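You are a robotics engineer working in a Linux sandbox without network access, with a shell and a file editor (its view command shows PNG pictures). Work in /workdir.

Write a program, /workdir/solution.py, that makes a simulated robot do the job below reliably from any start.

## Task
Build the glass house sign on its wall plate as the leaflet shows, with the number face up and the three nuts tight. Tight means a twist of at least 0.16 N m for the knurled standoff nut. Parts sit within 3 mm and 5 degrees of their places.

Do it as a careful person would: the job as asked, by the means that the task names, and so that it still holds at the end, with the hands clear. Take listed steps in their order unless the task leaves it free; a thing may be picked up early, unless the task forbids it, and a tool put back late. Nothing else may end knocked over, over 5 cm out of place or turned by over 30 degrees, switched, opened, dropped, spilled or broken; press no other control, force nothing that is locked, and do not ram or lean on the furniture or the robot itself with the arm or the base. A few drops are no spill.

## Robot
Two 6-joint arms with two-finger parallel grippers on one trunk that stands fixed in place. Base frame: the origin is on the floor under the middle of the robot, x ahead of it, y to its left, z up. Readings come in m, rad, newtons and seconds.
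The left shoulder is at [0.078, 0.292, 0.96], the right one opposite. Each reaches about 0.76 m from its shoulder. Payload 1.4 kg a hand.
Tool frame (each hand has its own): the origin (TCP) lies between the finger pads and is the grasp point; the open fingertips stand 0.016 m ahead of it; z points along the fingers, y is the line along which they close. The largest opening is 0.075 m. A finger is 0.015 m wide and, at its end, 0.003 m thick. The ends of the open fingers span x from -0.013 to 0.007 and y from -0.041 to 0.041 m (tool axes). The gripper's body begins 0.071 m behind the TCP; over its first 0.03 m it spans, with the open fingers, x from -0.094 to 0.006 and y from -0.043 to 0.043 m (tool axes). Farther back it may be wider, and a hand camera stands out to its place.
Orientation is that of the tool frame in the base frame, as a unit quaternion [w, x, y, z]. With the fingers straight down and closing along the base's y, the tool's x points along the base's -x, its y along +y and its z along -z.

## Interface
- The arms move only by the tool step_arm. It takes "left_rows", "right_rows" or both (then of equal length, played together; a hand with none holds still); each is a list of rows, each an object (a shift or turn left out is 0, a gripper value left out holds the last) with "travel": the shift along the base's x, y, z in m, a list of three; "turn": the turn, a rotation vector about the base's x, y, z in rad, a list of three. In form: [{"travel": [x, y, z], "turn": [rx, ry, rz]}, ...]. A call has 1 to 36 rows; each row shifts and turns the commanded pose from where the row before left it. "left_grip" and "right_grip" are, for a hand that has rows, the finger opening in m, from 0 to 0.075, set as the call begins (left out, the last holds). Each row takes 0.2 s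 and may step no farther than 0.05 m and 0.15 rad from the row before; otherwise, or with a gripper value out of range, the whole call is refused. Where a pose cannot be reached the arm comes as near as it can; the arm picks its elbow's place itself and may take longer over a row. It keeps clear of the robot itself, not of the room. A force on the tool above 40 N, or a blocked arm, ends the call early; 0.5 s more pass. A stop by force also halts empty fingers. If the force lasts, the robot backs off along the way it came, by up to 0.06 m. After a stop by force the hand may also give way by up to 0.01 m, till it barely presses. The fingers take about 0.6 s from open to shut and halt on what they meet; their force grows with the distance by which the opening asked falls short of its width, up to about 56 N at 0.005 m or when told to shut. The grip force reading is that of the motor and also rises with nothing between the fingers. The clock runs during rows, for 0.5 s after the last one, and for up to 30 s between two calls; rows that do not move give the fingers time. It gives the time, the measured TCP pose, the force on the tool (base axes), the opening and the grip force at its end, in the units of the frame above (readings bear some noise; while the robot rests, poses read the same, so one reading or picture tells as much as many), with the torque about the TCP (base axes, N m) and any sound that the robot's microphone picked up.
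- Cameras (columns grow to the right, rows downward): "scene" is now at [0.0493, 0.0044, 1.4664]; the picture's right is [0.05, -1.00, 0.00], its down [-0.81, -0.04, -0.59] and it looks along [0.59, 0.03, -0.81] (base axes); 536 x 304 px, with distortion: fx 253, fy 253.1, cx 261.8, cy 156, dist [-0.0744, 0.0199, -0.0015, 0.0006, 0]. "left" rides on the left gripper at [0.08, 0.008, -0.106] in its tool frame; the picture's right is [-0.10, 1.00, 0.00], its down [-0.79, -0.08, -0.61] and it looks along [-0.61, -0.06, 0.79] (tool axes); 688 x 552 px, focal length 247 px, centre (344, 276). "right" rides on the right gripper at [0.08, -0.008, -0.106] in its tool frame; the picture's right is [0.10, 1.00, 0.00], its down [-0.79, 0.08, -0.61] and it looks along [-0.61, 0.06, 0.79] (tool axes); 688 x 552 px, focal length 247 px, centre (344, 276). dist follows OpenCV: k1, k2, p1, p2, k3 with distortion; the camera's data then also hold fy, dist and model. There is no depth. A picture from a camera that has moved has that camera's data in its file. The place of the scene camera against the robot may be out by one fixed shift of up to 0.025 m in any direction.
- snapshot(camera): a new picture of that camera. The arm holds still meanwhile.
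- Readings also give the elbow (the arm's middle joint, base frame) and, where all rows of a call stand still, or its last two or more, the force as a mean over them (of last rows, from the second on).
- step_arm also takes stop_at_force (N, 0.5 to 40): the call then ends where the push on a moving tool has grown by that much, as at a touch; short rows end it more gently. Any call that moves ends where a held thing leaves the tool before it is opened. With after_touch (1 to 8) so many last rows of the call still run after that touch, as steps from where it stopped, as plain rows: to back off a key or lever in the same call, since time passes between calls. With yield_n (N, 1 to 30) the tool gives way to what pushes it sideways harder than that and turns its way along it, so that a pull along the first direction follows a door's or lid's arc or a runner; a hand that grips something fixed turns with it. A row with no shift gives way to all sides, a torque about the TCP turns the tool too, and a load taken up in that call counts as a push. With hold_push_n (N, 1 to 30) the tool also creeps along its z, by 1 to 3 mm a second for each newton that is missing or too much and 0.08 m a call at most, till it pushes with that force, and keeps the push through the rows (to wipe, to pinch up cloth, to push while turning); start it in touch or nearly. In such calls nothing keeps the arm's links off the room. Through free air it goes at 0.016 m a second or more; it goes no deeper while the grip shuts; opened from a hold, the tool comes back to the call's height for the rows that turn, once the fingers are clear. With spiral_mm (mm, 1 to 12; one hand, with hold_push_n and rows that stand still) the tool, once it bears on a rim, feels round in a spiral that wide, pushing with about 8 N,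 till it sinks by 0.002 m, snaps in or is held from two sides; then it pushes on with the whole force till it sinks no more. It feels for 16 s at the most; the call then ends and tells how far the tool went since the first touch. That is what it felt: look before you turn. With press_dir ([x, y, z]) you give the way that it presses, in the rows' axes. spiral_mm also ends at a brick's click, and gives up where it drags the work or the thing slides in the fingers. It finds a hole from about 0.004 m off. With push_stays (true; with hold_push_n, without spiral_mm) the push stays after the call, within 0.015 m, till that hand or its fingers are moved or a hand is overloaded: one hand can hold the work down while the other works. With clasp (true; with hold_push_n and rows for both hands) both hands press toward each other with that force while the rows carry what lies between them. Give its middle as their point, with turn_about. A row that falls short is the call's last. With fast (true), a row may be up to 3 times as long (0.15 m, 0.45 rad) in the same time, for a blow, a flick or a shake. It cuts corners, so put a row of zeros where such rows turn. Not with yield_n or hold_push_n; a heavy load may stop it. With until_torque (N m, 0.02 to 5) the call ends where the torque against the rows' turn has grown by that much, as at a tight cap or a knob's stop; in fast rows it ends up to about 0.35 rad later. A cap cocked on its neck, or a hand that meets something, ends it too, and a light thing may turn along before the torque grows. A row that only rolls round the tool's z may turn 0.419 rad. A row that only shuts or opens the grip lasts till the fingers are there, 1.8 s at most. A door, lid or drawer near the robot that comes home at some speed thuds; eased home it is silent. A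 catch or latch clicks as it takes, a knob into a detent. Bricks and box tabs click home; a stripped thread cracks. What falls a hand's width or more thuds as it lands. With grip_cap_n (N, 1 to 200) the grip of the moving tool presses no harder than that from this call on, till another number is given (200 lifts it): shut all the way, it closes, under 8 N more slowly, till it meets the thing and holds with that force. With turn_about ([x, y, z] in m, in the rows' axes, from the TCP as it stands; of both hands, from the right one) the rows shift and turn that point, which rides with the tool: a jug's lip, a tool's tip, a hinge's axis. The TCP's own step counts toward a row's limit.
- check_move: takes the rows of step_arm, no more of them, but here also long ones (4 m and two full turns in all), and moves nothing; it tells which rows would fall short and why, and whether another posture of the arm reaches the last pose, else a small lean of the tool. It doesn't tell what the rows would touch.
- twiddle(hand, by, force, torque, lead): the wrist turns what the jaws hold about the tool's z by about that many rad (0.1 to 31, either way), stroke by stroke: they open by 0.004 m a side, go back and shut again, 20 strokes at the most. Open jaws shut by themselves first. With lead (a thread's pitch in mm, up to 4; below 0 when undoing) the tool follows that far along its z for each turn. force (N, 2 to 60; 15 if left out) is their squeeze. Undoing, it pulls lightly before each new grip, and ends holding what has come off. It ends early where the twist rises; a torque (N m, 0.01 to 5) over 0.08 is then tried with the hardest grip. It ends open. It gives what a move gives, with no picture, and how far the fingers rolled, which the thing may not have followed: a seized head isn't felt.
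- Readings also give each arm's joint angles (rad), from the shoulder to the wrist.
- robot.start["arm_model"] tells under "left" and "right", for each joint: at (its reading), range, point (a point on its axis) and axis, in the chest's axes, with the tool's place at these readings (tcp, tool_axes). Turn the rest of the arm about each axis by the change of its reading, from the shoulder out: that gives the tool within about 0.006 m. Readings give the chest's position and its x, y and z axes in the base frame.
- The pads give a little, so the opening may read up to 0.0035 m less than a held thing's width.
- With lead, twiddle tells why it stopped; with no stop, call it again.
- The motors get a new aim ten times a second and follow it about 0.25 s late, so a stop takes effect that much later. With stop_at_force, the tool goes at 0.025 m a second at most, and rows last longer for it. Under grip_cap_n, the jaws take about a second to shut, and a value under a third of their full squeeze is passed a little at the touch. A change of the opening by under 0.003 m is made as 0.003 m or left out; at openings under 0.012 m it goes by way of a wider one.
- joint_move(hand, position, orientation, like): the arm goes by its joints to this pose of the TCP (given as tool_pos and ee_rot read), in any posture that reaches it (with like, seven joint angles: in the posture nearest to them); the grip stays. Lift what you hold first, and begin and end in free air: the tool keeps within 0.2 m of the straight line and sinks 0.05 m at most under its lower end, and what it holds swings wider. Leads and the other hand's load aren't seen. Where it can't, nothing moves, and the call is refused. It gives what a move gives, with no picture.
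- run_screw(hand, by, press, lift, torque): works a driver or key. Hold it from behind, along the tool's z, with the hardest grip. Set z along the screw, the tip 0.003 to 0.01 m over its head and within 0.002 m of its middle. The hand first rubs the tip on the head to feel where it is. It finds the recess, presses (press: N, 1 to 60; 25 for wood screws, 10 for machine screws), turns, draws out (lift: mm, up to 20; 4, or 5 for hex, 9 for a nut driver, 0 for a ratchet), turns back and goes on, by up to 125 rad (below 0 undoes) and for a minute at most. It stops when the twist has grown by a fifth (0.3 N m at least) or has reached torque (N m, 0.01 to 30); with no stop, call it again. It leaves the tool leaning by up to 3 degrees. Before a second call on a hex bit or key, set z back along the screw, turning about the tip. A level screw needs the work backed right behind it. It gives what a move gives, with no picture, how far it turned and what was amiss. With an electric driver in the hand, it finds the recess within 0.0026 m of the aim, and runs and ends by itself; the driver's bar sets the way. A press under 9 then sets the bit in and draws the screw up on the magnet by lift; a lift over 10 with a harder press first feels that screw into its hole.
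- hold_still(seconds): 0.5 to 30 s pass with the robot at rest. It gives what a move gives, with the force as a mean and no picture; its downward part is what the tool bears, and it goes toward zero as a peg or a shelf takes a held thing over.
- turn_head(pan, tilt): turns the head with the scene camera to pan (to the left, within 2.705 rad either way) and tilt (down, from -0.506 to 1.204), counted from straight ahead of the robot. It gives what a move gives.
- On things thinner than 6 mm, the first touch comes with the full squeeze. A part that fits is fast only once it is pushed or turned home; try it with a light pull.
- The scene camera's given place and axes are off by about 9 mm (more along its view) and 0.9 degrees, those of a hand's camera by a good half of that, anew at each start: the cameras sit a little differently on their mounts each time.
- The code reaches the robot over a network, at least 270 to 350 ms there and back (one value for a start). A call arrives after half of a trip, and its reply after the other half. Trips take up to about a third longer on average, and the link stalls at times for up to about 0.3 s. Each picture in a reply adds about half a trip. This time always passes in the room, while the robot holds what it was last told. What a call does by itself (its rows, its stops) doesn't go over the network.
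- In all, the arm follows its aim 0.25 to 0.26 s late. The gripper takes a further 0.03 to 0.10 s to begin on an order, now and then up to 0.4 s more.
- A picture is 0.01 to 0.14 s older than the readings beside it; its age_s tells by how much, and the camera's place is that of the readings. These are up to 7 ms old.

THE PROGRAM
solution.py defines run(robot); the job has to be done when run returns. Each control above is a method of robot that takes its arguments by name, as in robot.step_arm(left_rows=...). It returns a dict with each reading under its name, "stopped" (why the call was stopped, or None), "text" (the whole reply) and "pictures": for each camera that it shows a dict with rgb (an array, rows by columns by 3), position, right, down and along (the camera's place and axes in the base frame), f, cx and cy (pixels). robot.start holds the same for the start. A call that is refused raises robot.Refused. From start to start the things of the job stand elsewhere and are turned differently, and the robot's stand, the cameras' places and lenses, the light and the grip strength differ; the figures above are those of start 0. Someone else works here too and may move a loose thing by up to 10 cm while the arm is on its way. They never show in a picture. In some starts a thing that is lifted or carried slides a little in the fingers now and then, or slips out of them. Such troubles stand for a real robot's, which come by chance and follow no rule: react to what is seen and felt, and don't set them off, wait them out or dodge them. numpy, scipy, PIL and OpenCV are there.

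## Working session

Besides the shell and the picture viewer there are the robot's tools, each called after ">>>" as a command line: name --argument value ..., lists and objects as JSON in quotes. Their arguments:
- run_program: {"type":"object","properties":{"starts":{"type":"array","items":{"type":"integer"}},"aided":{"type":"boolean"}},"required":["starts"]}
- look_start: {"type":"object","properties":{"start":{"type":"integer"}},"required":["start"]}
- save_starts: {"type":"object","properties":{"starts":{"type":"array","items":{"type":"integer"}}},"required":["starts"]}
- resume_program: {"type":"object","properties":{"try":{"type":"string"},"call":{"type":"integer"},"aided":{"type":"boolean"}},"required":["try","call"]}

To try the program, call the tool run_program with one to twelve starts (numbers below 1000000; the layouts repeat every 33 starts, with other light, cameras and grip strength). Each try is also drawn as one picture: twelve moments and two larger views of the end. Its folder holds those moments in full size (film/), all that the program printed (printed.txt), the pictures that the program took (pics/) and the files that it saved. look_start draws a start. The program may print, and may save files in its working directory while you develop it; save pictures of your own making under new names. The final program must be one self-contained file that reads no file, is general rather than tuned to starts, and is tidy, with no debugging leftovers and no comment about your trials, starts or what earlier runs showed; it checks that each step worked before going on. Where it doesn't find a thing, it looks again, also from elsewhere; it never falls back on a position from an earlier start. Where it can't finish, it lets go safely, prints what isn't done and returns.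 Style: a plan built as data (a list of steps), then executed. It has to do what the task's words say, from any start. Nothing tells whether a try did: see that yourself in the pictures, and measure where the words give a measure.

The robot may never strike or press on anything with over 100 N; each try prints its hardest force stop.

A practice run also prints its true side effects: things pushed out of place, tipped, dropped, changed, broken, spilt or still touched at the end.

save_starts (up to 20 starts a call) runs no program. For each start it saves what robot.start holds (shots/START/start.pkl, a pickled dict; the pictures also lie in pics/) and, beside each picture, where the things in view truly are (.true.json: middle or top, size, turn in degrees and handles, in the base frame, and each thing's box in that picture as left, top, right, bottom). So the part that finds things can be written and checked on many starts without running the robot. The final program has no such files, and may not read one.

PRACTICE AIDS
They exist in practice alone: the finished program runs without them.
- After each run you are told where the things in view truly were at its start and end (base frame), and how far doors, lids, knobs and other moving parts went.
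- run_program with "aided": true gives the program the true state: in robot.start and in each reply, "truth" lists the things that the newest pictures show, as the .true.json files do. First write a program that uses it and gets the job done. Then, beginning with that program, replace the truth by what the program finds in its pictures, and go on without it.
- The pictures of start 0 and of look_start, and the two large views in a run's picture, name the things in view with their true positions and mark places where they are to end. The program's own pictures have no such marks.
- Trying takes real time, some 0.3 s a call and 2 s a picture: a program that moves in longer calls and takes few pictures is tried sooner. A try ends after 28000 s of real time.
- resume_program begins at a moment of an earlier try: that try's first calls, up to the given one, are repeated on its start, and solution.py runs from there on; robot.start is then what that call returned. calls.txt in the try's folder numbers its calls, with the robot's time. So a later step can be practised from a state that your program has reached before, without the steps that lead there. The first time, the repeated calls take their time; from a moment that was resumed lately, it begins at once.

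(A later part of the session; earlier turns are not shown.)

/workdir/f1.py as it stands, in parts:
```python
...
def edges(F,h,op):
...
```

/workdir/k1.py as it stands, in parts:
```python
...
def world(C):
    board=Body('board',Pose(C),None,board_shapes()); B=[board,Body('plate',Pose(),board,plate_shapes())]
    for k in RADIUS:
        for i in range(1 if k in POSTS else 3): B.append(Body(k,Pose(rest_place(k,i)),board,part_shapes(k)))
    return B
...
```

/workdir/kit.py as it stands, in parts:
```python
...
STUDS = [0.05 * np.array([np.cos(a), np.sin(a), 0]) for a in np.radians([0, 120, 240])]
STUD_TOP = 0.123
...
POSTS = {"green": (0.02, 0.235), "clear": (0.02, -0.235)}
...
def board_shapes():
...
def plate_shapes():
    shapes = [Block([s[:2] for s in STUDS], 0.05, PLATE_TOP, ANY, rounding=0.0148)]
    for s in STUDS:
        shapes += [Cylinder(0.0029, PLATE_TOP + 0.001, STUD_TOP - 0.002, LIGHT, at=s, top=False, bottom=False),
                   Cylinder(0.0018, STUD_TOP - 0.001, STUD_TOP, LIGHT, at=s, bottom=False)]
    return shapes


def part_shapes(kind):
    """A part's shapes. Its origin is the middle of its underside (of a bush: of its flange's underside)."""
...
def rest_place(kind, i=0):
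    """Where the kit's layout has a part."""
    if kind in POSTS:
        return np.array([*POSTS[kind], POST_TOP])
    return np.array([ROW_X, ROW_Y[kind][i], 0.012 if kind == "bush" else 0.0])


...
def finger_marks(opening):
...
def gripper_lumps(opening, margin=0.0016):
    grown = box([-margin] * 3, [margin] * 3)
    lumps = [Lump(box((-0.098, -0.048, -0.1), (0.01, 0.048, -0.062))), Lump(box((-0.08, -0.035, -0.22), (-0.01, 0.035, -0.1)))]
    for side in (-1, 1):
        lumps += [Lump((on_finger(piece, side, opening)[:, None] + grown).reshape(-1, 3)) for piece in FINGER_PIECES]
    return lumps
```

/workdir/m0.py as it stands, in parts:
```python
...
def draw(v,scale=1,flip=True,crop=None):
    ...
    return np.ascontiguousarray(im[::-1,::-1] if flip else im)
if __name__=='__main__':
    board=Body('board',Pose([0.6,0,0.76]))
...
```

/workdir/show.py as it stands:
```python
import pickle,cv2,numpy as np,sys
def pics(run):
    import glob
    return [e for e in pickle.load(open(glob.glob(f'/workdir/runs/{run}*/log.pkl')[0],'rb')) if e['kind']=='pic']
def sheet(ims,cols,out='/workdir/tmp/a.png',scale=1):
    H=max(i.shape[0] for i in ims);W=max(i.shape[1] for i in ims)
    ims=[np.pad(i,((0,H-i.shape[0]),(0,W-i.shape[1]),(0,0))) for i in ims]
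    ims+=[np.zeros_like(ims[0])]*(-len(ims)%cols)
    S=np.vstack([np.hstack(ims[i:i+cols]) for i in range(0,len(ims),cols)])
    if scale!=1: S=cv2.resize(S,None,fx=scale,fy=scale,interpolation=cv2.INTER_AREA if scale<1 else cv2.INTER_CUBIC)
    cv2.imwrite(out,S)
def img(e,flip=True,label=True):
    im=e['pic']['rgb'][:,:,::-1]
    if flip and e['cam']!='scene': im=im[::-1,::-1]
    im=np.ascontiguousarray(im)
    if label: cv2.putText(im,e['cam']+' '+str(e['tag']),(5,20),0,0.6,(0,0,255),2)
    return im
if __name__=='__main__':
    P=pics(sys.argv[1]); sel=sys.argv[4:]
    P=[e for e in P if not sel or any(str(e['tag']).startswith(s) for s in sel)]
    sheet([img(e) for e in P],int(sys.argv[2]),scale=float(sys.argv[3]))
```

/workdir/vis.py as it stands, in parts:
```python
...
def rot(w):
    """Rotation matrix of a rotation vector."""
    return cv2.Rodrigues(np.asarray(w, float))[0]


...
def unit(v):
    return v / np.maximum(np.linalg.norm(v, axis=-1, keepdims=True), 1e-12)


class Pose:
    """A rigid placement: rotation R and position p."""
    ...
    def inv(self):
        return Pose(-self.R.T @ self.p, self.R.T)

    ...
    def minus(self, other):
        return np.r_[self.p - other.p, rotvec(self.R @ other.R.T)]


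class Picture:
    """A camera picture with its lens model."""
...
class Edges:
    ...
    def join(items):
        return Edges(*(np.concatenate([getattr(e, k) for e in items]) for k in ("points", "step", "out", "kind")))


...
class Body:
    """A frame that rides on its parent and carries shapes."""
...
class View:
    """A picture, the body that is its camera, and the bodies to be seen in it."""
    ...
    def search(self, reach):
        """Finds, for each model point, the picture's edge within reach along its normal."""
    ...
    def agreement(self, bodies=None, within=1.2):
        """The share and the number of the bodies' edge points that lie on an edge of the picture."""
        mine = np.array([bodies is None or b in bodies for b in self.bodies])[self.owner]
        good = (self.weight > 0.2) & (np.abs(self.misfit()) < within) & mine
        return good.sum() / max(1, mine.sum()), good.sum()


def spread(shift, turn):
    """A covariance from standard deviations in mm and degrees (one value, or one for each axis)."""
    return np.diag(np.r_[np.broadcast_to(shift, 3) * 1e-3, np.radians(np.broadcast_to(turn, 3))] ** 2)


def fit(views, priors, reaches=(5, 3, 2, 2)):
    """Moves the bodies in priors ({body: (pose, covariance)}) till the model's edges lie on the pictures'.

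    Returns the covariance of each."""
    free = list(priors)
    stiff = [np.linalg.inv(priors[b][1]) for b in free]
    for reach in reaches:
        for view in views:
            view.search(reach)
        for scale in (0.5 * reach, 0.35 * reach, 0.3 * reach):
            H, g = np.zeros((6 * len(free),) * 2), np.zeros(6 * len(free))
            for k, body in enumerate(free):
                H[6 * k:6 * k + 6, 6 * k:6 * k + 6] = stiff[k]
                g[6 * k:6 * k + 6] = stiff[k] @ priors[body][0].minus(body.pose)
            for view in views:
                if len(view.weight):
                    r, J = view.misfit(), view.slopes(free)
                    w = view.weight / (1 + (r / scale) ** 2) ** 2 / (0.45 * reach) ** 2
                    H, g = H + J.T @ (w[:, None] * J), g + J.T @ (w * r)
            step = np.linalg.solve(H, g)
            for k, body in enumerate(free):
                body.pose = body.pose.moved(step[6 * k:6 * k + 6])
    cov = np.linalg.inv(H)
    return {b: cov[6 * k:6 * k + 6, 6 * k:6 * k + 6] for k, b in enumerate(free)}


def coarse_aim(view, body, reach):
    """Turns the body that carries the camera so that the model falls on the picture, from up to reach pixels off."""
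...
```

```bash
cd /workdir && cat > arm.py <<'E'
from kit import *

JOINTS = [0, 1, 3, 4, 5, 6]
FRICTION = np.radians([0.15, 0.38, 0.33, 0.3, 0.22, 0.22])
OPEN = 0.075


def facing(yaw, pitch, roll=0.0):
    """The tool's axes: fingers leaning by pitch from straight down, toward yaw (degrees)."""
    yaw, pitch, roll = np.radians([yaw, pitch, roll])
    return rot(yaw * Z) @ rot(-pitch * Y) @ np.diag([-1.0, 1, -1]) @ rot(roll * Z)


class Arm:
    """One arm: its kinematics, and what pictures have shown of the error in its joint readings."""

    def __init__(self, start, side):
        self.side, self.sign = side, 1 if side == "left" else -1
        model, chest = start["arm_model"][side], np.array(start["chest position"])
        self.zero, self.limits = np.array(model["at"])[JOINTS], np.array(model["range"])[JOINTS]
        self.pivots, self.axes = np.array(model["point"])[JOINTS] + chest, unit(np.array(model["axis"])[JOINTS])
        u, _, vt = np.linalg.svd(np.array(model["tool_axes"]).T)
        self.tip = Pose(model["tcp"] + chest, u @ vt)
        self.sightings, self.bias, self.doubt = [], np.zeros(6), np.eye(6) * np.radians(3) ** 2
        self.tool = Body(side, Pose())
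        along = unit(np.array([-0.609, -0.06 * self.sign, 0.791]))
        down = unit(np.cross(along, [-0.098 * self.sign, 0.995, 0]))
        self.camera = Body("camera", Pose([0.0797, 0.008 * self.sign, -0.106], np.c_[np.cross(down, along), down, along]), self.tool)
        self.q, self.opening = None, None
        self.read(start)
        self.aim = self.q.copy()

    def chain(self, q):
        """The tool's pose at these joint angles, its Jacobian, and the places of the joints."""
        link, pivots, axes = Pose(), [], []
        for pivot, axis, angle in zip(self.pivots, self.axes, q - self.zero):
            pivots.append(link(pivot))
            axes.append(link.R @ axis)
            R = rot(axis * angle)
            link = link @ Pose(pivot - R @ pivot, R)
        pose = link @ self.tip
        return pose, np.r_[np.cross(axes, pose.p - pivots).T, np.transpose(axes)], np.array(pivots)

    def solve(self, pose, q=None):
        """True joint angles for a tool pose, and by how much (rad) they keep inside their limits."""
        q = self.true() if q is None else q
        scale = np.array([1, 1, 1, 0.2, 0.2, 0.2])
        for _ in range(25):
            now, J, _ = self.chain(q)
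            miss = pose.minus(now) * scale
            if np.linalg.norm(miss) < 2e-5:
                read = q - self.offset(q)
                return q, min((read - self.limits[:, 0]).min(), (self.limits[:, 1] - read).min())
            J = J * scale[:, None]
            step = np.linalg.solve(J.T @ J + 1e-5 * np.eye(6), J.T @ miss)
            q = q + step * min(1, 0.5 / np.abs(step).max())
        return q, -1.0

    def offset(self, q):
        """True minus read joint angles: from pictures in like postures, and most of all from the last one."""
        if not self.sightings:
            return np.zeros(6)
        places, offsets = map(np.array, zip(*self.sightings))

        def usual(at):
            w = 1 / (0.15 ** 2 + ((places - at) ** 2).sum(1)) ** 2
            return w @ offsets / w.sum()

        return usual(q) + (offsets[-1] - usual(places[-1])) * np.exp(-((q - places[-1]) ** 2).sum() / 0.5 ** 2)

    def true(self):
        return self.q + self.offset(self.q + self.offset(self.q))

    def read(self, reply):
        """Takes in new readings; the tool's position has finer digits than the joint angles."""
        q = np.array(reply[self.side + "_joint angles"])[JOINTS]
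        pose, J, _ = self.chain(q)
        q = q + J[:3].T @ np.linalg.solve(J[:3] @ J[:3].T + 0.003 * np.eye(3), reply[self.side + "_tool_pos"] - pose.p)
        if self.q is not None:
            way = np.linalg.norm(q - self.q)
            self.doubt = self.doubt + np.eye(6) * np.radians(0.03 + 0.2 * min(way / 0.01, 1) + 0.5 * min(way, 1)) ** 2
        self.q, self.force = q, np.array(reply[self.side + "_force"])
        self.tool.pose = self.chain(self.true())[0]
        if reply[self.side + "_opening"] != self.opening:
            self.opening = reply[self.side + "_opening"]
            self.tool.shapes = gripper_lumps(self.opening)

    def prior(self):
        J = self.chain(self.true())[1]
        return self.tool.pose, J @ self.doubt @ J.T

    def sighted(self, cov):
        """Keeps what a picture has shown of the tool's true pose."""
        q = self.solve(self.tool.pose)[0]
        back = np.linalg.inv(self.chain(q)[1])
        self.doubt = back @ cov @ back.T
        self.sightings = [s for s in self.sightings if np.linalg.norm(s[0] - q) > 0.05] + [(q, q - self.q)]

    def aims(self, path, pace):
        """Joint aims, one a row, that take the arm through these true joint angles in spite of its friction."""
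        aims, last = [], self.q
        for q in path:
            q = q - self.offset(q)
            step = self.chain(q)[0].minus(self.chain(last)[0])
            n = int(max(np.linalg.norm(step[:3]) / pace, np.linalg.norm(step[3:]) / 0.125, np.abs(q - last).max() / 0.2)) + 1
            lead = FRICTION * np.clip((q - last) / np.radians(0.05), -1, 1) - self.bias
            aims += [last + (q - last) * (i + 1) / n + lead for i in range(n)]
            last = q
        return aims

    def rows(self, aims):
        poses = [self.chain(q)[0] for q in [self.aim] + aims]
        steps = [b.minus(a) for a, b in zip(poses, poses[1:])]
        return [{"travel": s[:3].tolist(), "turn": s[3:].tolist()} for s in steps]

    def learn(self, before, way):
        """Updates the joints' sag from where they came to rest after a free move."""
        lag = self.q - self.aim
        moved = (np.abs(self.q - before) > np.radians(0.04)) & (np.abs(way) > 1e-6)
        self.bias = np.where(moved, lag + FRICTION * np.sign(way), np.clip(self.bias, lag - FRICTION, lag + FRICTION))
E
cat > cell.py <<'E'
from arm import *
import pickle, time


class Cell:
    """The robot and its model of the work place."""

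    def __init__(self, robot, start=None):
        self.robot = robot
        self.left, self.right = Arm(start or robot.start, "left"), Arm(start or robot.start, "right")
        self.arms = [self.left, self.right]
        self.log, self.reply, self.t0 = [], robot.start, time.time()

    def lay_out(self, pose):
        self.board = Body("board", pose, None, board_shapes())
        self.plate = Body("plate", Pose(), self.board, plate_shapes())
        self.parts = [Body(k, Pose(rest_place(k, i)), self.board, part_shapes(k))
                      for k in RADIUS for i in range(1 if k in POSTS else 3)]
        self.doubt = {p: spread([2, 2, 0.2], [0.3, 0.3, 3]) for p in self.parts}
        self.doubt[self.plate] = spread([1, 1, 0.2], [0.2, 0.2, 1])

    def bodies(self):
        return [self.board, self.plate] + self.parts + [a.tool for a in self.arms]

    def other(self, arm):
        return self.right if arm is self.left else self.left

    def play(self, aims, grips=None, free=True, wait=1, **options):
        """Sends joint aims to the arms, as rows of one call or more. Tells whether it ran to its end."""
        count = max(len(a) for a in aims.values()) + wait
        before = {arm: arm.q for arm in aims}
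        way = {arm: a[-1] - (a[-2] if len(a) > 1 else arm.aim) for arm, a in aims.items()}
        for first in range(0, count, 36):
            call = dict(options)
            part = {arm: (a + [a[-1]] * (count - len(a)))[first:first + 36] for arm, a in aims.items()}
            for arm in aims:
                call[arm.side + "_rows"] = arm.rows(part[arm])
                if grips and arm in grips:
                    call[arm.side + "_grip"] = grips[arm]
            reply = self.reply = self.robot.step_arm(**call)
            cut = reply["stopped"] or "out of reach" in reply["text"]
            for arm in self.arms:
                arm.read(reply)
            for arm in aims:
                arm.aim = arm.q.copy() if cut else part[arm][-1]
            self.log.append(dict(kind="move", r={k: v for k, v in reply.items() if k != "pictures"}, aim={a.side: a.aim for a in self.arms}))
            odd = [l for l in reply["text"].split("\n") if "reach" in l or "sound" in l or "stop" in l]
            if odd: print("   !!", reply["time"], odd)
            if cut:
                return False
        if free:
            for arm in aims:
                arm.learn(before[arm], way[arm])
        return True

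    def route(self, arm, poses):
        path, q = [], arm.true()
        for pose in poses:
            q, room = arm.solve(pose, q)
            if room < 0:
                raise RuntimeError(f"the {arm.side} hand can't reach {np.round(pose.p, 3)} {np.round(q,2)}")
            path.append(q)
        return path

    def move(self, goals, grips=None, pace=0.04, **options):
        """Takes the arms through these true tool poses."""
        return self.play({arm: arm.aims(self.route(arm, poses), pace) for arm, poses in goals.items()}, grips, **options)

    def settle(self, arm, pose, within=0.0005, tries=3, **options):
        """Moves to a pose and corrects until the readings say that the tool is there."""
        errs = []
        for _ in range(tries):
            self.move({arm: [pose]}, **options)
            errs.append(np.round((arm.tool.pose.p - pose.p) * 1e3, 1).tolist())
            if np.linalg.norm(arm.tool.pose.p - pose.p) < within:
                break
        print("  settle", arm.side, errs)

    def grip(self, arm, opening, wait=2, **options):
        return self.play({arm: [arm.aim]}, {arm: opening}, free=False, wait=wait, **options)

    def snapshot(self, side, tag):
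        reply = self.robot.snapshot(camera=side)
        self.truth = reply.get("truth")
        self.log.append(dict(kind="pic", cam=side, pic=reply["pictures"][side], r=self.log[-1]["r"], tag=tag, truth=self.truth))
        return Picture(reply["pictures"][side])

    def calibrate(self):
        """Finds where each hand camera sits on its gripper, from the outline of the fingers."""
        self.move({a: [Pose([0.40, 0.3 * a.sign, 1.02], facing(0, 45)), Pose([0.48, 0.3 * a.sign, 1.05], facing(0, 80))] for a in self.arms})
        views = {a: [] for a in self.arms}
        for opening in (OPEN, 0.045, 0.018):
            self.play({a: [a.aim] for a in self.arms}, {a: opening for a in self.arms}, wait=2)
            for a in self.arms:
                views[a].append(View(self.snapshot(a.side, "f"), a.camera, [Body("fingers", Pose(), a.tool, finger_marks(a.opening))]))
        for a in self.arms:
            nominal = a.camera.pose
            fit(views[a], {a.camera: (nominal, spread(4, 0.01))}, (16, 12, 8, 5, 4))
            fit(views[a], {a.camera: (nominal, spread(2, 0.2))}, (3, 2, 2, 1.5))
            print("mount", a.side, fmt(a.camera.pose.minus(nominal)), [round(v.agreement()[0], 2) for v in views[a]])

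    def look(self, arms, free=(), coarse=0, tag="", reaches=(5, 3, 2, 2)):
        """Takes pictures with these hands and fits their poses, and those of the free bodies."""
        views = [View(self.snapshot(a.side, tag), a.camera, self.bodies()) for a in arms]
        priors = {a.tool: a.prior() for a in arms}
        if coarse:
            for a, view in zip(arms, views):
                coarse_aim(view, a.tool, coarse)
            fit(views, priors, (8, 6))
        priors.update({b: (b.pose, self.doubt[b]) for b in free})
        self.log.append(dict(kind="state", tag=tag, state=self.state(), priors={self.bodies().index(b): (p.p, p.R, c) for b, (p, c) in priors.items()}))
        cov = fit(views, priors, reaches)
        self.log.append(dict(kind="fitted", tag=tag, state=self.state()))
        print("look", tag, *[f"| {b.name} {fmt(b.pose.minus(p[0]))} ag {[round(v.agreement(None if b.name in ('left','right') else [b])[0], 2) for v in views]}" for b, p in priors.items()])
        for a in arms:
            a.sighted(cov[a.tool])
        return views

    def state(self):
        B = self.bodies() + [a.camera for a in self.arms]
        return [(b.name, b.pose.p, b.pose.R, B.index(b.parent) if b.parent else None) for b in B], [a.opening for a in self.arms]

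    def save(self):
        pickle.dump(self.log, open("log.pkl", "wb"))


def fmt(d):
    return "[" + " ".join("%.1f" % v for v in d[:3] * 1e3) + (" ; " + " ".join("%.1f" % v for v in np.degrees(d[3:])) if len(d) > 3 else "") + "]"
E
cat > solution.py <<'E'
import os
os.environ['OMP_NUM_THREADS']=os.environ['OPENBLAS_NUM_THREADS']='1'
import sys; sys.path.insert(0,'/workdir')
from cell import *
def run(robot):
    c=Cell(robot)
    try: work(c)
    finally: c.save(); print('real',time.time()-c.t0)
def radial(a,p):
    d=p-a.pivots[0]; return np.degrees(np.arctan2(d[1],d[0]))
APEX=np.array([0.006,0,0.016])
def at(p,R): return Pose(p-R@APEX,R)
def truth(c,name,p):
    T=[t for t in c.truth or [] if name in t['name']]
    if not T: return None
    t=min(T,key=lambda t:np.linalg.norm(t['centre']-p)); return {k:t[k] for k in t if k in('centre','yaw','tilt')}
def work(c):
    C=np.array([t for t in c.robot.start['truth'] if 'green' in t['name']][0]['centre'])-[0.02,0.235,0.0625]
    C[2]=0.76
    c.lay_out(Pose(C)); L,R=c.arms
    c.move({a:[Pose([a.tool.pose.p[0]-0.02,a.tool.pose.p[1],1.0],facing(0,15))] for a in c.arms})
    c.calibrate()
    c.move({a:[at(C+[-0.16,0.16*a.sign,0.17],facing(-15*a.sign,45))] for a in c.arms},{L:OPEN,R:OPEN})
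    c.look([L,R],coarse=33,tag='first')
    c.look([L,R],c.parts+[c.plate],tag='all')
    nut=[p for p in c.parts if p.name=='nut'][0]
    pitch=50
    stud=c.plate.world()(STUDS[2]+STUD_TOP*Z)
    Ro=facing(-60,50); back=np.array([-0.5,0.866,0])
    p=nut.world().p; Rg=facing(10,pitch)
    c.move({R:[at(p+[-0.01,0,0.05],Rg)],L:[Pose(stud+0.09*back+0.04*Z,Ro)]},{R:0.04})
    c.look([R],[nut],coarse=9,tag='hover')
    p=nut.world().p
    c.settle(R,at(p+[0,0,0.022],Rg),pace=0.02)
    c.look([R],[nut],tag='near'); p=nut.world().p
    c.settle(R,at(p+[0,0,0.006],Rg),pace=0.01)
    c.look([R],[nut],tag='at'); print(truth(c,'nut',p), nut.world().p)
    c.grip(R,0,wait=5,grip_cap_n=15); print('grip',R.opening,c.reply['right_gripper_force'])
    nut.pose=R.tool.pose.inv()@nut.world(); nut.pose.p[1]=0; nut.parent=R.tool; c.doubt[nut]=spread([1,0.4,1],[0.5,2,0.5])
    c.look([R],[nut],tag='shut'); print(truth(c,'nut',p))
    c.move({R:[at(p+[0,0,0.03],Rg),at(p+[-0.01,0.02,0.17],Rg)]})
    def hold(p,yaw):
        T=Pose(R=facing(yaw,pitch)); n=(T@nut.pose); w=np.cross(n.R[:,2],Z); T=Pose(R=rot(w)@T.R)
        return Pose(p-(T@nut.pose).p,T.R)
    yaw=radial(R,stud)
    c.move({R:[hold(stud+0.02*Z,yaw)]})
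    c.look([R,L],coarse=9,tag='over'); c.look([R,L],[nut,c.plate],tag='over')
    def report():
        s=c.plate.world()(STUDS[2]+STUD_TOP*Z); n=nut.world()
        print('  nut-stud',fmt(n.p-s),'tilt',np.round(np.degrees(n.R[:2,2]),1),truth(c,'nut',s),'F',R.force,c.reply['right_wrist_torque'],R.opening); return s
    for dz in (0.005,0.003,0.002,0,-0.002,-0.004,-0.006):
        s=report()
        c.settle(R,hold(s+dz*Z,yaw),pace=0.005,tries=3 if dz>0.001 else 1,free=dz>0.001)
        c.look([R,L],[nut,c.plate],tag='dz%d'%(dz*1000))
    s=report()
    # swing
    def swing(T,ang,dz=0,**k):
        n=int(abs(ang)/7)+1
        return c.move({R:[Pose(s+dz*Z*(i+1)/n,rot(Z*np.radians(ang)*(i+1)/n))@Pose(-s)@T for i in range(n)]},free=False,**k)
    swing(R.tool.pose,-30,-0.001); c.look([R,L],[nut,c.plate],tag='swung'); report()
    c.grip(R,0.032); nut.pose=c.board.world().inv()@nut.world(); nut.parent=c.board; c.doubt[nut]=spread([1,1,2],[2,2,0.1])
    c.look([R,L],[nut,c.plate],tag='open'); report()
    for i in range(8):
        n=nut.world().p.copy(); n[:2]=s[:2]
        swing(R.tool.pose,60)
        c.settle(R,at(n+0.005*Z,facing(yaw+30,pitch)),pace=0.01,tries=2)
        c.look([R],[nut,c.plate],tag='back%d'%i); report()
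        c.grip(R,0,wait=4); print('grip',R.opening,R.force,c.reply['right_wrist_torque'])
        swing(R.tool.pose,-60); print('turned',R.opening,R.force,c.reply['right_wrist_torque'])
        c.grip(R,0.032,wait=1)
        c.look([R,L],[nut,c.plate],tag='turned%d'%i); s=report()
E
cat > replay.py <<'E'
from arm import *
from show import sheet
import pickle,glob,sys
from m0 import draw
def load(run): return pickle.load(open(glob.glob(f'/workdir/runs/{run}/log.pkl')[0],'rb'))
def build(state):
    S,ops=state; B=[]
    for name,p,R,par in S:
        sh=board_shapes() if name=='board' else plate_shapes() if name=='plate' else part_shapes(name) if name in RADIUS else gripper_lumps(ops[name=='right']) if name!='camera' else []
        B.append(Body(name,Pose(p,R),None,sh))
    for b,s in zip(B,S): b.parent=None if s[3] is None else B[s[3]]
    return B
def looks(log,which='fitted'):
    pics=[]
    for i,e in enumerate(log):
        if e['kind']=='move': pics=[]
        if e['kind']=='pic': pics=[p for p in pics if p['cam']!=e['cam']]+[e]
        if e['kind']==which: yield e,[p for p in pics if p['tag']==e['tag']]
def views(e,pics):
    B=build(e['state']); V=[]
    for p in pics:
        v=View(Picture(p['pic']),B[-2+(p['cam']=='right')],B[:-2]); v.search(2); v.tag=f"{p['cam'][0]} {p['tag']}"; V.append(v)
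    return B,V
def label(im,t):
    im=np.ascontiguousarray(im); cv2.putText(im,t,(3,14),0,0.5,(0,0,255),1); return im
if __name__=='__main__':
    # run cols scale half centre(hand letter or full) overlay tags
    run,cols,scale,half,who,over=sys.argv[1:7]; ims=[]
    for e,pics in looks(load(run)):
        if not any(e['tag']==t or (t[-1]=='*' and e['tag'].startswith(t[:-1])) for t in sys.argv[7:]): continue
        B,V=views(e,pics)
        for v in V:
            if over=='0': v.edges=v.edges[:1]; v.owner=v.owner[:1]; v.weight=v.weight[:1]; v.found=v.found[:1]; v.normal=v.normal[:1]
            c=None if who=='f' else ((B[1].world()([0,0,0.1]) if who=='p' else B[-4+(who=='r')].world()([0.006,0,0.016])-0.012*Z),int(half))
            ims.append(label(draw(v,int(scale),crop=c),v.tag))
    sheet(ims,int(cols))
E
export OMP_NUM_THREADS=1; python3 -c "
import pickle
from arm import *
d=pickle.load(open('shots/0/start.pkl','rb')); a=Arm(d,'right'); print(a.q,a.tool.pose.p,a.limits, a.pivots)
import time; t=time.time(); print(a.solve(Pose([0.5,-0.1,0.9],facing(20,50))),time.time()-t)
print([t['name'] for t in __import__('json').load(open('shots/0/pics/000_scene.true.json'))['things']])"
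```

```text
[-0.4993964   0.10125576  1.53613769  1.49188089  1.58723574 -0.4970669 ] [ 0.27640126 -0.44489536  1.02570292] [[-2.58309  3.01942]
 [-1.53589  2.05949]
 [ 0.03491  3.05433]
 [-1.53589  1.53589]
 [ 0.03491  3.10669]
 [-2.05949  2.05949]] [[ 0.06   -0.2999  0.919 ]
 [ 0.0776 -0.3095  0.9599]
 [ 0.101  -0.3222  1.2225]
 [ 0.3191 -0.4412  1.2661]
 [ 0.3546 -0.4605  1.1925]
 [ 0.32   -0.4423  1.1568]]
(array([ 0.44612654,  0.33431027,  1.97707271, -0.04006231,  1.6450856 ,
        0.06250138]), np.float64(1.0772572929029038)) 0.0012509822845458984
['green drilled disc', 'clear number disc', 'long standoff barrel', 'short standoff barrel', 'white nylon bush', 'long standoff barrel', 'short standoff barrel', 'white nylon bush', 'long standoff barrel', 'short standoff barrel', 'white nylon bush', 'knurled standoff nut', 'knurled standoff nut', 'knurled standoff nut', 'steel wall plate', 'sign work board']
```

>>> run_program --starts '[0,2,10]' --aided true

```text
start 0: the program crashed; ended at 17 s after 15 calls; force stops 0; side effects: none; picture: runs/008_start0/film.png
truly, at the start (base frame, m): green drilled disc middle [0.62, 0.235, 0.822], turned -90.0 degrees; clear number disc middle [0.62, -0.235, 0.822], turned -90.0 degrees; long standoff barrel middle [0.47, 0.206, 0.774], turned 0.0 degrees; short standoff barrel middle [0.47, 0.05, 0.768], turned 0.0 degrees; white nylon bush middle [0.47, -0.05, 0.772], turned 0.0 degrees; long standoff barrel middle [0.47, 0.258, 0.774], turned 0.0 degrees; short standoff barrel middle [0.47, 0.102, 0.768], turned 0.0 degrees; white nylon bush middle [0.47, -0.102, 0.772], turned 0.0 degrees; long standoff barrel middle [0.47, 0.31, 0.774], turned 0.0 degrees; short standoff barrel middle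 [0.47, 0.154, 0.768], turned 0.0 degrees; white nylon bush middle [0.47, -0.154, 0.772], turned 0.0 degrees; knurled standoff nut middle [0.47, -0.206, 0.767], turned 0.0 degrees; knurled standoff nut middle [0.47, -0.258, 0.767], turned 0.0 degrees; knurled standoff nut middle [0.47, -0.31, 0.767], turned 0.0 degrees; steel wall plate middle [0.612, 0.0, 0.847], turned -90.0 degrees; sign work board middle [0.58, 0.0, 0.78], turned -90.0 degrees
truly, at the end (base frame, m): green drilled disc middle [0.62, 0.235, 0.822], turned -90.0 degrees; clear number disc middle [0.62, -0.235, 0.822], turned -90.0 degrees; long standoff barrel middle [0.47, 0.206, 0.774], turned 0.0 degrees; short standoff barrel middle [0.47, 0.05, 0.768], turned 0.0 degrees; white nylon bush middle [0.47, -0.05, 0.772], turned 0.0 degrees; long standoff barrel middle [0.47, 0.258, 0.774], turned 0.0 degrees; short standoff barrel middle [0.47, 0.102, 0.768], turned 0.0 degrees; white nylon bush middle [0.47, -0.102, 0.772], turned 0.0 degrees; long standoff barrel middle [0.47, 0.31, 0.774], turned 0.0 degrees; short standoff barrel middle [0.47, 0.154, 0.768], turned 0.0 degrees; white nylon bush middle [0.47, -0.154, 0.772], turned 0.0 degrees; knurled standoff nut middle [0.47, -0.206, 0.767], turned 0.0 degrees; knurled standoff nut middle [0.47, -0.258, 0.767], turned 0.0 degrees; knurled standoff nut middle [0.47, -0.31, 0.767], turned 0.0 degrees; steel wall plate middle [0.612, 0.0, 0.847], turned -90.0 degrees; sign work board middle [0.58, 0.0, 0.78], turned -90.0 degrees
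mount left [5.2 1.0 -2.2 ; 0.1 -0.0 -0.2] [np.float64(1.0), np.float64(0.95), np.float64(0.99)]
mount right [1.1 -3.3 -7.3 ; 0.1 -0.1 0.2] [np.float64(0.97), np.float64(0.98), np.float64(0.78)]
look first | left [-3.8 -0.8 5.3 ; 0.1 -1.9 1.4] ag [np.float64(0.8), np.float64(0.76)] | right [-4.4 -0.8 3.4 ; 1.9 -0.6 -1.7] ag [np.float64(0.8), np.float64(0.76)]
real 33.33765959739685
Traceback (most recent call last):
  File "solution.py", line 7, in run
    try: work(c)
         ~~~~^^^
  File "solution.py", line 25, in work
    c.look([L,R],c.parts+[c.plate],tag='all')
    ~~~~~~^^^^^^^^^^^^^^^^^^^^^^^^^^^^^^^^^^^
  File "/workdir/cell.py", line 104, in look
    views = [View(self.snapshot(a.side, tag), a.camera, self.bodies()) for a in arms]
                  ~~~~~~~~~~~~~^^^^^^^^^^^^^
  File "/workdir/cell.py", line 85, in snapshot
    self.log.append(dict(kind="pic", cam=side, pic=reply["pictures"][side], r=self.log[-1]["r"], tag=tag, truth=self.truth))
                                                                              ~~~~~~~~~~~~^^^^^
KeyError: 'r'

start 2: the program crashed; ended at 17 s after 15 calls; force stops 0; side effects: none; picture: runs/008_start2/film.png
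truly, at the start (base frame, m): green drilled disc middle [0.57, 0.235, 0.822], turned -90.0 degrees; clear number disc middle [0.57, -0.235, 0.822], turned -90.0 degrees; long standoff barrel middle [0.42, 0.206, 0.774], turned 0.0 degrees; short standoff barrel middle [0.42, 0.05, 0.768], turned 0.0 degrees; white nylon bush middle [0.42, -0.05, 0.772], turned 0.0 degrees; long standoff barrel middle [0.42, 0.258, 0.774], turned 0.0 degrees; short standoff barrel middle [0.42, 0.102, 0.768], turned 0.0 degrees; white nylon bush middle [0.42, -0.102, 0.772], turned 0.0 degrees; long standoff barrel middle [0.42, 0.31, 0.774], turned 0.0 degrees; short standoff barrel middle [0.42, 0.154, 0.768], turned 0.0 degrees; white nylon bush middle [0.42, -0.154, 0.772], turned 0.0 degrees; knurled standoff nut middle [0.42, -0.206, 0.767], turned 0.0 degrees; knurled standoff nut middle [0.42, -0.258, 0.767], turned 0.0 degrees; knurled standoff nut middle [0.42, -0.31, 0.767], turned 0.0 degrees; steel wall plate middle [0.562, 0.0, 0.847], turned -90.0 degrees; sign work board middle [0.53, 0.0, 0.78], turned -90.0 degrees
truly, at the end (base frame, m): green drilled disc middle [0.57, 0.235, 0.822], turned -90.0 degrees; clear number disc middle [0.57, -0.235, 0.822], turned -90.0 degrees; long standoff barrel middle [0.42, 0.206, 0.774], turned 0.0 degrees; short standoff barrel middle [0.42, 0.05, 0.768], turned 0.0 degrees; white nylon bush middle [0.42, -0.05, 0.772], turned 0.0 degrees; long standoff barrel middle [0.42, 0.258, 0.774], turned 0.0 degrees; short standoff barrel middle [0.42, 0.102, 0.768], turned 0.0 degrees; white nylon bush middle [0.42, -0.102, 0.772], turned 0.0 degrees; long standoff barrel middle [0.42, 0.31, 0.774], turned 0.0 degrees; short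 standoff barrel middle [0.42, 0.154, 0.768], turned 0.0 degrees; white nylon bush middle [0.42, -0.154, 0.772], turned 0.0 degrees; knurled standoff nut middle [0.42, -0.206, 0.767], turned 0.0 degrees; knurled standoff nut middle [0.42, -0.258, 0.767], turned 0.0 degrees; knurled standoff nut middle [0.42, -0.31, 0.767], turned 0.0 degrees; steel wall plate middle [0.562, 0.0, 0.847], turned -90.0 degrees; sign work board middle [0.53, 0.0, 0.78], turned -90.0 degrees
mount left [-3.0 -0.1 7.7 ; -0.0 -0.3 -0.4] [np.float64(0.98), np.float64(0.89), np.float64(0.99)]
mount right [2.3 -0.3 -1.3 ; -0.4 0.2 0.3] [np.float64(0.95), np.float64(1.0), np.float64(0.96)]
look first | left [-4.7 -2.6 8.9 ; 0.2 -3.1 -0.9] ag [np.float64(0.82), np.float64(0.7)] | right [-3.6 0.6 5.2 ; -1.4 -2.3 0.2] ag [np.float64(0.82), np.float64(0.7)]
real 32.69858241081238
Traceback (most recent call last):
  File "solution.py", line 7, in run
    try: work(c)
         ~~~~^^^
  File "solution.py", line 25, in work
    c.look([L,R],c.parts+[c.plate],tag='all')
    ~~~~~~^^^^^^^^^^^^^^^^^^^^^^^^^^^^^^^^^^^
  File "/workdir/cell.py", line 104, in look
    views = [View(self.snapshot(a.side, tag), a.camera, self.bodies()) for a in arms]
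                  ~~~~~~~~~~~~~^^^^^^^^^^^^^
  File "/workdir/cell.py", line 85, in snapshot
    self.log.append(dict(kind="pic", cam=side, pic=reply["pictures"][side], r=self.log[-1]["r"], tag=tag, truth=self.truth))
                                                                              ~~~~~~~~~~~~^^^^^
KeyError: 'r'

start 10: the program crashed; ended at 19 s after 15 calls; force stops 0; side effects: none; picture: runs/008_start10/film.png
truly, at the start (base frame, m): green drilled disc middle [0.57, 0.235, 0.822], turned -90.0 degrees; clear number disc middle [0.57, -0.235, 0.822], turned -90.0 degrees; long standoff barrel middle [0.42, 0.206, 0.774], turned 0.0 degrees; short standoff barrel middle [0.42, 0.05, 0.768], turned 0.0 degrees; white nylon bush middle [0.42, -0.05, 0.772], turned 0.0 degrees; long standoff barrel middle [0.42, 0.258, 0.774], turned 0.0 degrees; short standoff barrel middle [0.42, 0.102, 0.768], turned 0.0 degrees; white nylon bush middle [0.42, -0.102, 0.772], turned 0.0 degrees; long standoff barrel middle [0.42, 0.31, 0.774], turned 0.0 degrees; short standoff barrel middle [0.42, 0.154, 0.768], turned 0.0 degrees; white nylon bush middle [0.42, -0.154, 0.772], turned 0.0 degrees; knurled standoff nut middle [0.42, -0.206, 0.767], turned 0.0 degrees; knurled standoff nut middle [0.42, -0.258, 0.767], turned 0.0 degrees; knurled standoff nut middle [0.42, -0.31, 0.767], turned 0.0 degrees
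truly, at the end (base frame, m): green drilled disc middle [0.57, 0.235, 0.822], turned -90.0 degrees; clear number disc middle [0.57, -0.235, 0.822], turned -90.0 degrees; long standoff barrel middle [0.42, 0.206, 0.774], turned 0.0 degrees; short standoff barrel middle [0.42, 0.05, 0.768], turned 0.0 degrees; white nylon bush middle [0.42, -0.05, 0.772], turned 0.0 degrees; long standoff barrel middle [0.42, 0.258, 0.774], turned 0.0 degrees; short standoff barrel middle [0.42, 0.102, 0.768], turned 0.0 degrees; white nylon bush middle [0.42, -0.102, 0.772], turned 0.0 degrees; long standoff barrel middle [0.42, 0.31, 0.774], turned 0.0 degrees; short standoff barrel middle [0.42, 0.154, 0.768], turned 0.0 degrees; white nylon bush middle [0.42, -0.154, 0.772], turned 0.0 degrees; knurled standoff nut middle [0.42, -0.206, 0.767], turned 0.0 degrees; knurled standoff nut middle [0.42, -0.258, 0.767], turned 0.0 degrees; knurled standoff nut middle [0.42, -0.31, 0.767], turned 0.0 degrees; steel wall plate middle [0.562, 0.0, 0.847], turned -90.0 degrees; sign work board middle [0.53, 0.0, 0.78], turned -90.0 degrees
mount left [-7.2 -1.5 4.0 ; 0.2 -0.1 -0.4] [np.float64(0.99), np.float64(0.91), np.float64(0.97)]
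mount right [6.0 -5.7 -5.5 ; 0.2 0.1 -0.5] [np.float64(0.96), np.float64(1.0), np.float64(0.78)]
look first | left [-3.7 1.1 0.8 ; -1.9 -0.1 1.2] ag [np.float64(0.81), np.float64(0.76)] | right [-2.2 -1.5 0.4 ; -3.1 -1.0 2.0] ag [np.float64(0.81), np.float64(0.76)]
real 35.617323875427246
Traceback (most recent call last):
  File "solution.py", line 7, in run
    try: work(c)
         ~~~~^^^
  File "solution.py", line 25, in work
    c.look([L,R],c.parts+[c.plate],tag='all')
    ~~~~~~^^^^^^^^^^^^^^^^^^^^^^^^^^^^^^^^^^^
  File "/workdir/cell.py", line 104, in look
    views = [View(self.snapshot(a.side, tag), a.camera, self.bodies()) for a in arms]
                  ~~~~~~~~~~~~~^^^^^^^^^^^^^
  File "/workdir/cell.py", line 85, in snapshot
    self.log.append(dict(kind="pic", cam=side, pic=reply["pictures"][side], r=self.log[-1]["r"], tag=tag, truth=self.truth))
                                                                              ~~~~~~~~~~~~^^^^^
KeyError: 'r'
```

```bash
cd /workdir && python3 - <<'E'
s=open('cell.py').read()
s=s.replace('r=self.log[-1]["r"]','r={k: v for k, v in self.reply.items() if k != "pictures"}')
s=s.replace('import pickle, time\n','''import pickle, time, builtins
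np.set_printoptions(linewidth=200, suppress=True, precision=4, legacy="1.25")


def print(*a):
    with open("dev.txt", "a") as f:
        builtins.print(*a, file=f)
''')
open('cell.py','w').write(s)
E
python3 -c "import cell"
```

```text
(no output)
```

>>> run_program --starts '[0,2]' --aided true

```text
start 0: the program crashed; ended at 142 s after 113 calls; force stops 0; side effects: none; picture: runs/009_start0/film.png
truly, at the start (base frame, m): green drilled disc middle [0.62, 0.235, 0.822], turned -90.0 degrees; clear number disc middle [0.62, -0.235, 0.822], turned -90.0 degrees; long standoff barrel middle [0.47, 0.206, 0.774], turned 0.0 degrees; short standoff barrel middle [0.47, 0.05, 0.768], turned 0.0 degrees; white nylon bush middle [0.47, -0.05, 0.772], turned 0.0 degrees; long standoff barrel middle [0.47, 0.258, 0.774], turned 0.0 degrees; short standoff barrel middle [0.47, 0.102, 0.768], turned 0.0 degrees; white nylon bush middle [0.47, -0.102, 0.772], turned 0.0 degrees; long standoff barrel middle [0.47, 0.31, 0.774], turned 0.0 degrees; short standoff barrel middle [0.47, 0.154, 0.768], turned 0.0 degrees; white nylon bush middle [0.47, -0.154, 0.772], turned 0.0 degrees; knurled standoff nut middle [0.47, -0.206, 0.767], turned 0.0 degrees; knurled standoff nut middle [0.47, -0.258, 0.767], turned 0.0 degrees; knurled standoff nut middle [0.47, -0.31, 0.767], turned 0.0 degrees; steel wall plate middle [0.612, 0.0, 0.847], turned -90.0 degrees; sign work board middle [0.58, 0.0, 0.78], turned -90.0 degrees
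truly, at the end (base frame, m): green drilled disc middle [0.62, 0.235, 0.822], turned -90.0 degrees; clear number disc middle [0.62, -0.235, 0.822], turned -90.0 degrees; long standoff barrel middle [0.47, 0.206, 0.774], turned 0.0 degrees; short standoff barrel middle [0.47, 0.05, 0.768], turned 0.0 degrees; white nylon bush middle [0.47, -0.05, 0.772], turned 0.0 degrees; long standoff barrel middle [0.47, 0.258, 0.774], turned 0.0 degrees; short standoff barrel middle [0.47, 0.102, 0.768], turned 0.0 degrees; white nylon bush middle [0.47, -0.102, 0.772], turned 0.0 degrees; long standoff barrel middle [0.47, 0.31, 0.774], turned 0.0 degrees; short standoff barrel middle [0.47, 0.154, 0.768], turned 0.0 degrees; white nylon bush middle [0.47, -0.154, 0.772], turned 0.0 degrees; knurled standoff nut middle [0.574, -0.044, 0.887], turned 60.0 degrees; knurled standoff nut middle [0.47, -0.258, 0.767], turned 0.0 degrees; knurled standoff nut middle [0.47, -0.31, 0.767], turned 0.0 degrees; steel wall plate middle [0.612, -0.001, 0.847], turned -90.0 degrees; sign work board middle [0.58, 0.0, 0.78], turned -90.0 degrees
Traceback (most recent call last):
  File "solution.py", line 7, in run
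    try: work(c)
         ~~~~^^^
  File "solution.py", line 65, in work
    swing(R.tool.pose,60)
    ~~~~~^^^^^^^^^^^^^^^^
  File "solution.py", line 59, in swing
    return c.move({R:[Pose(s+dz*Z*(i+1)/n,rot(Z*np.radians(ang)*(i+1)/n))@Pose(-s)@T for i in range(n)]},free=False,**k)
           ~~~~~~^^^^^^^^^^^^^^^^^^^^^^^^^^^^^^^^^^^^^^^^^^^^^^^^^^^^^^^^^^^^^^^^^^^^^^^^^^^^^^^^^^^^^^^^^^^^^^^^^^^^^^^
  File "/workdir/cell.py", line 73, in move
    return self.play({arm: arm.aims(self.route(arm, poses), pace) for arm, poses in goals.items()}, grips, **options)
           ~~~~~~~~~^^^^^^^^^^^^^^^^^^^^^^^^^^^^^^^^^^^^^^^^^^^^^^^^^^^^^^^^^^^^^^^^^^^^^^^^^^^^^^^^^^^^^^^^^^^^^^^^^
  File "/workdir/cell.py", line 46, in play
    reply = self.reply = self.robot.step_arm(**call)
                         ~~~~~~~~~~~~~~~~~~~^^^^^^^^
Refused: row 1 steps farther than a row can; nothing moved

start 2: the program ran to its end; ended at 178 s after 139 calls; force stops 0; side effects: none; picture: runs/009_start2/film.png
truly, at the start (base frame, m): green drilled disc middle [0.57, 0.235, 0.822], turned -90.0 degrees; clear number disc middle [0.57, -0.235, 0.822], turned -90.0 degrees; long standoff barrel middle [0.42, 0.206, 0.774], turned 0.0 degrees; short standoff barrel middle [0.42, 0.05, 0.768], turned 0.0 degrees; white nylon bush middle [0.42, -0.05, 0.772], turned 0.0 degrees; long standoff barrel middle [0.42, 0.258, 0.774], turned 0.0 degrees; short standoff barrel middle [0.42, 0.102, 0.768], turned 0.0 degrees; white nylon bush middle [0.42, -0.102, 0.772], turned 0.0 degrees; long standoff barrel middle [0.42, 0.31, 0.774], turned 0.0 degrees; short standoff barrel middle [0.42, 0.154, 0.768], turned 0.0 degrees; white nylon bush middle [0.42, -0.154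, 0.772], turned 0.0 degrees; knurled standoff nut middle [0.42, -0.206, 0.767], turned 0.0 degrees; knurled standoff nut middle [0.42, -0.258, 0.767], turned 0.0 degrees; knurled standoff nut middle [0.42, -0.31, 0.767], turned 0.0 degrees; steel wall plate middle [0.562, 0.0, 0.847], turned -90.0 degrees; sign work board middle [0.53, 0.0, 0.78], turned -90.0 degrees
truly, at the end (base frame, m): green drilled disc middle [0.57, 0.235, 0.822], turned -90.0 degrees; clear number disc middle [0.57, -0.235, 0.822], turned -90.0 degrees; long standoff barrel middle [0.42, 0.206, 0.774], turned 0.0 degrees; short standoff barrel middle [0.42, 0.05, 0.768], turned 0.0 degrees; white nylon bush middle [0.42, -0.05, 0.772], turned 0.0 degrees; long standoff barrel middle [0.42, 0.258, 0.774], turned 0.0 degrees; short standoff barrel middle [0.42, 0.102, 0.768], turned 0.0 degrees; white nylon bush middle [0.42, -0.102, 0.772], turned 0.0 degrees; long standoff barrel middle [0.42, 0.31, 0.774], turned 0.0 degrees; short standoff barrel middle [0.42, 0.154, 0.768], turned 0.0 degrees; white nylon bush middle [0.42, -0.154, 0.772], turned 0.0 degrees; knurled standoff nut middle [0.524, -0.044, 0.887], turned -106.0 degrees; knurled standoff nut middle [0.42, -0.258, 0.767], turned 0.0 degrees; knurled standoff nut middle [0.42, -0.31, 0.767], turned 0.0 degrees; steel wall plate middle [0.562, -0.001, 0.847], turned -90.0 degrees; sign work board middle [0.53, 0.0, 0.78], turned -90.0 degrees
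```

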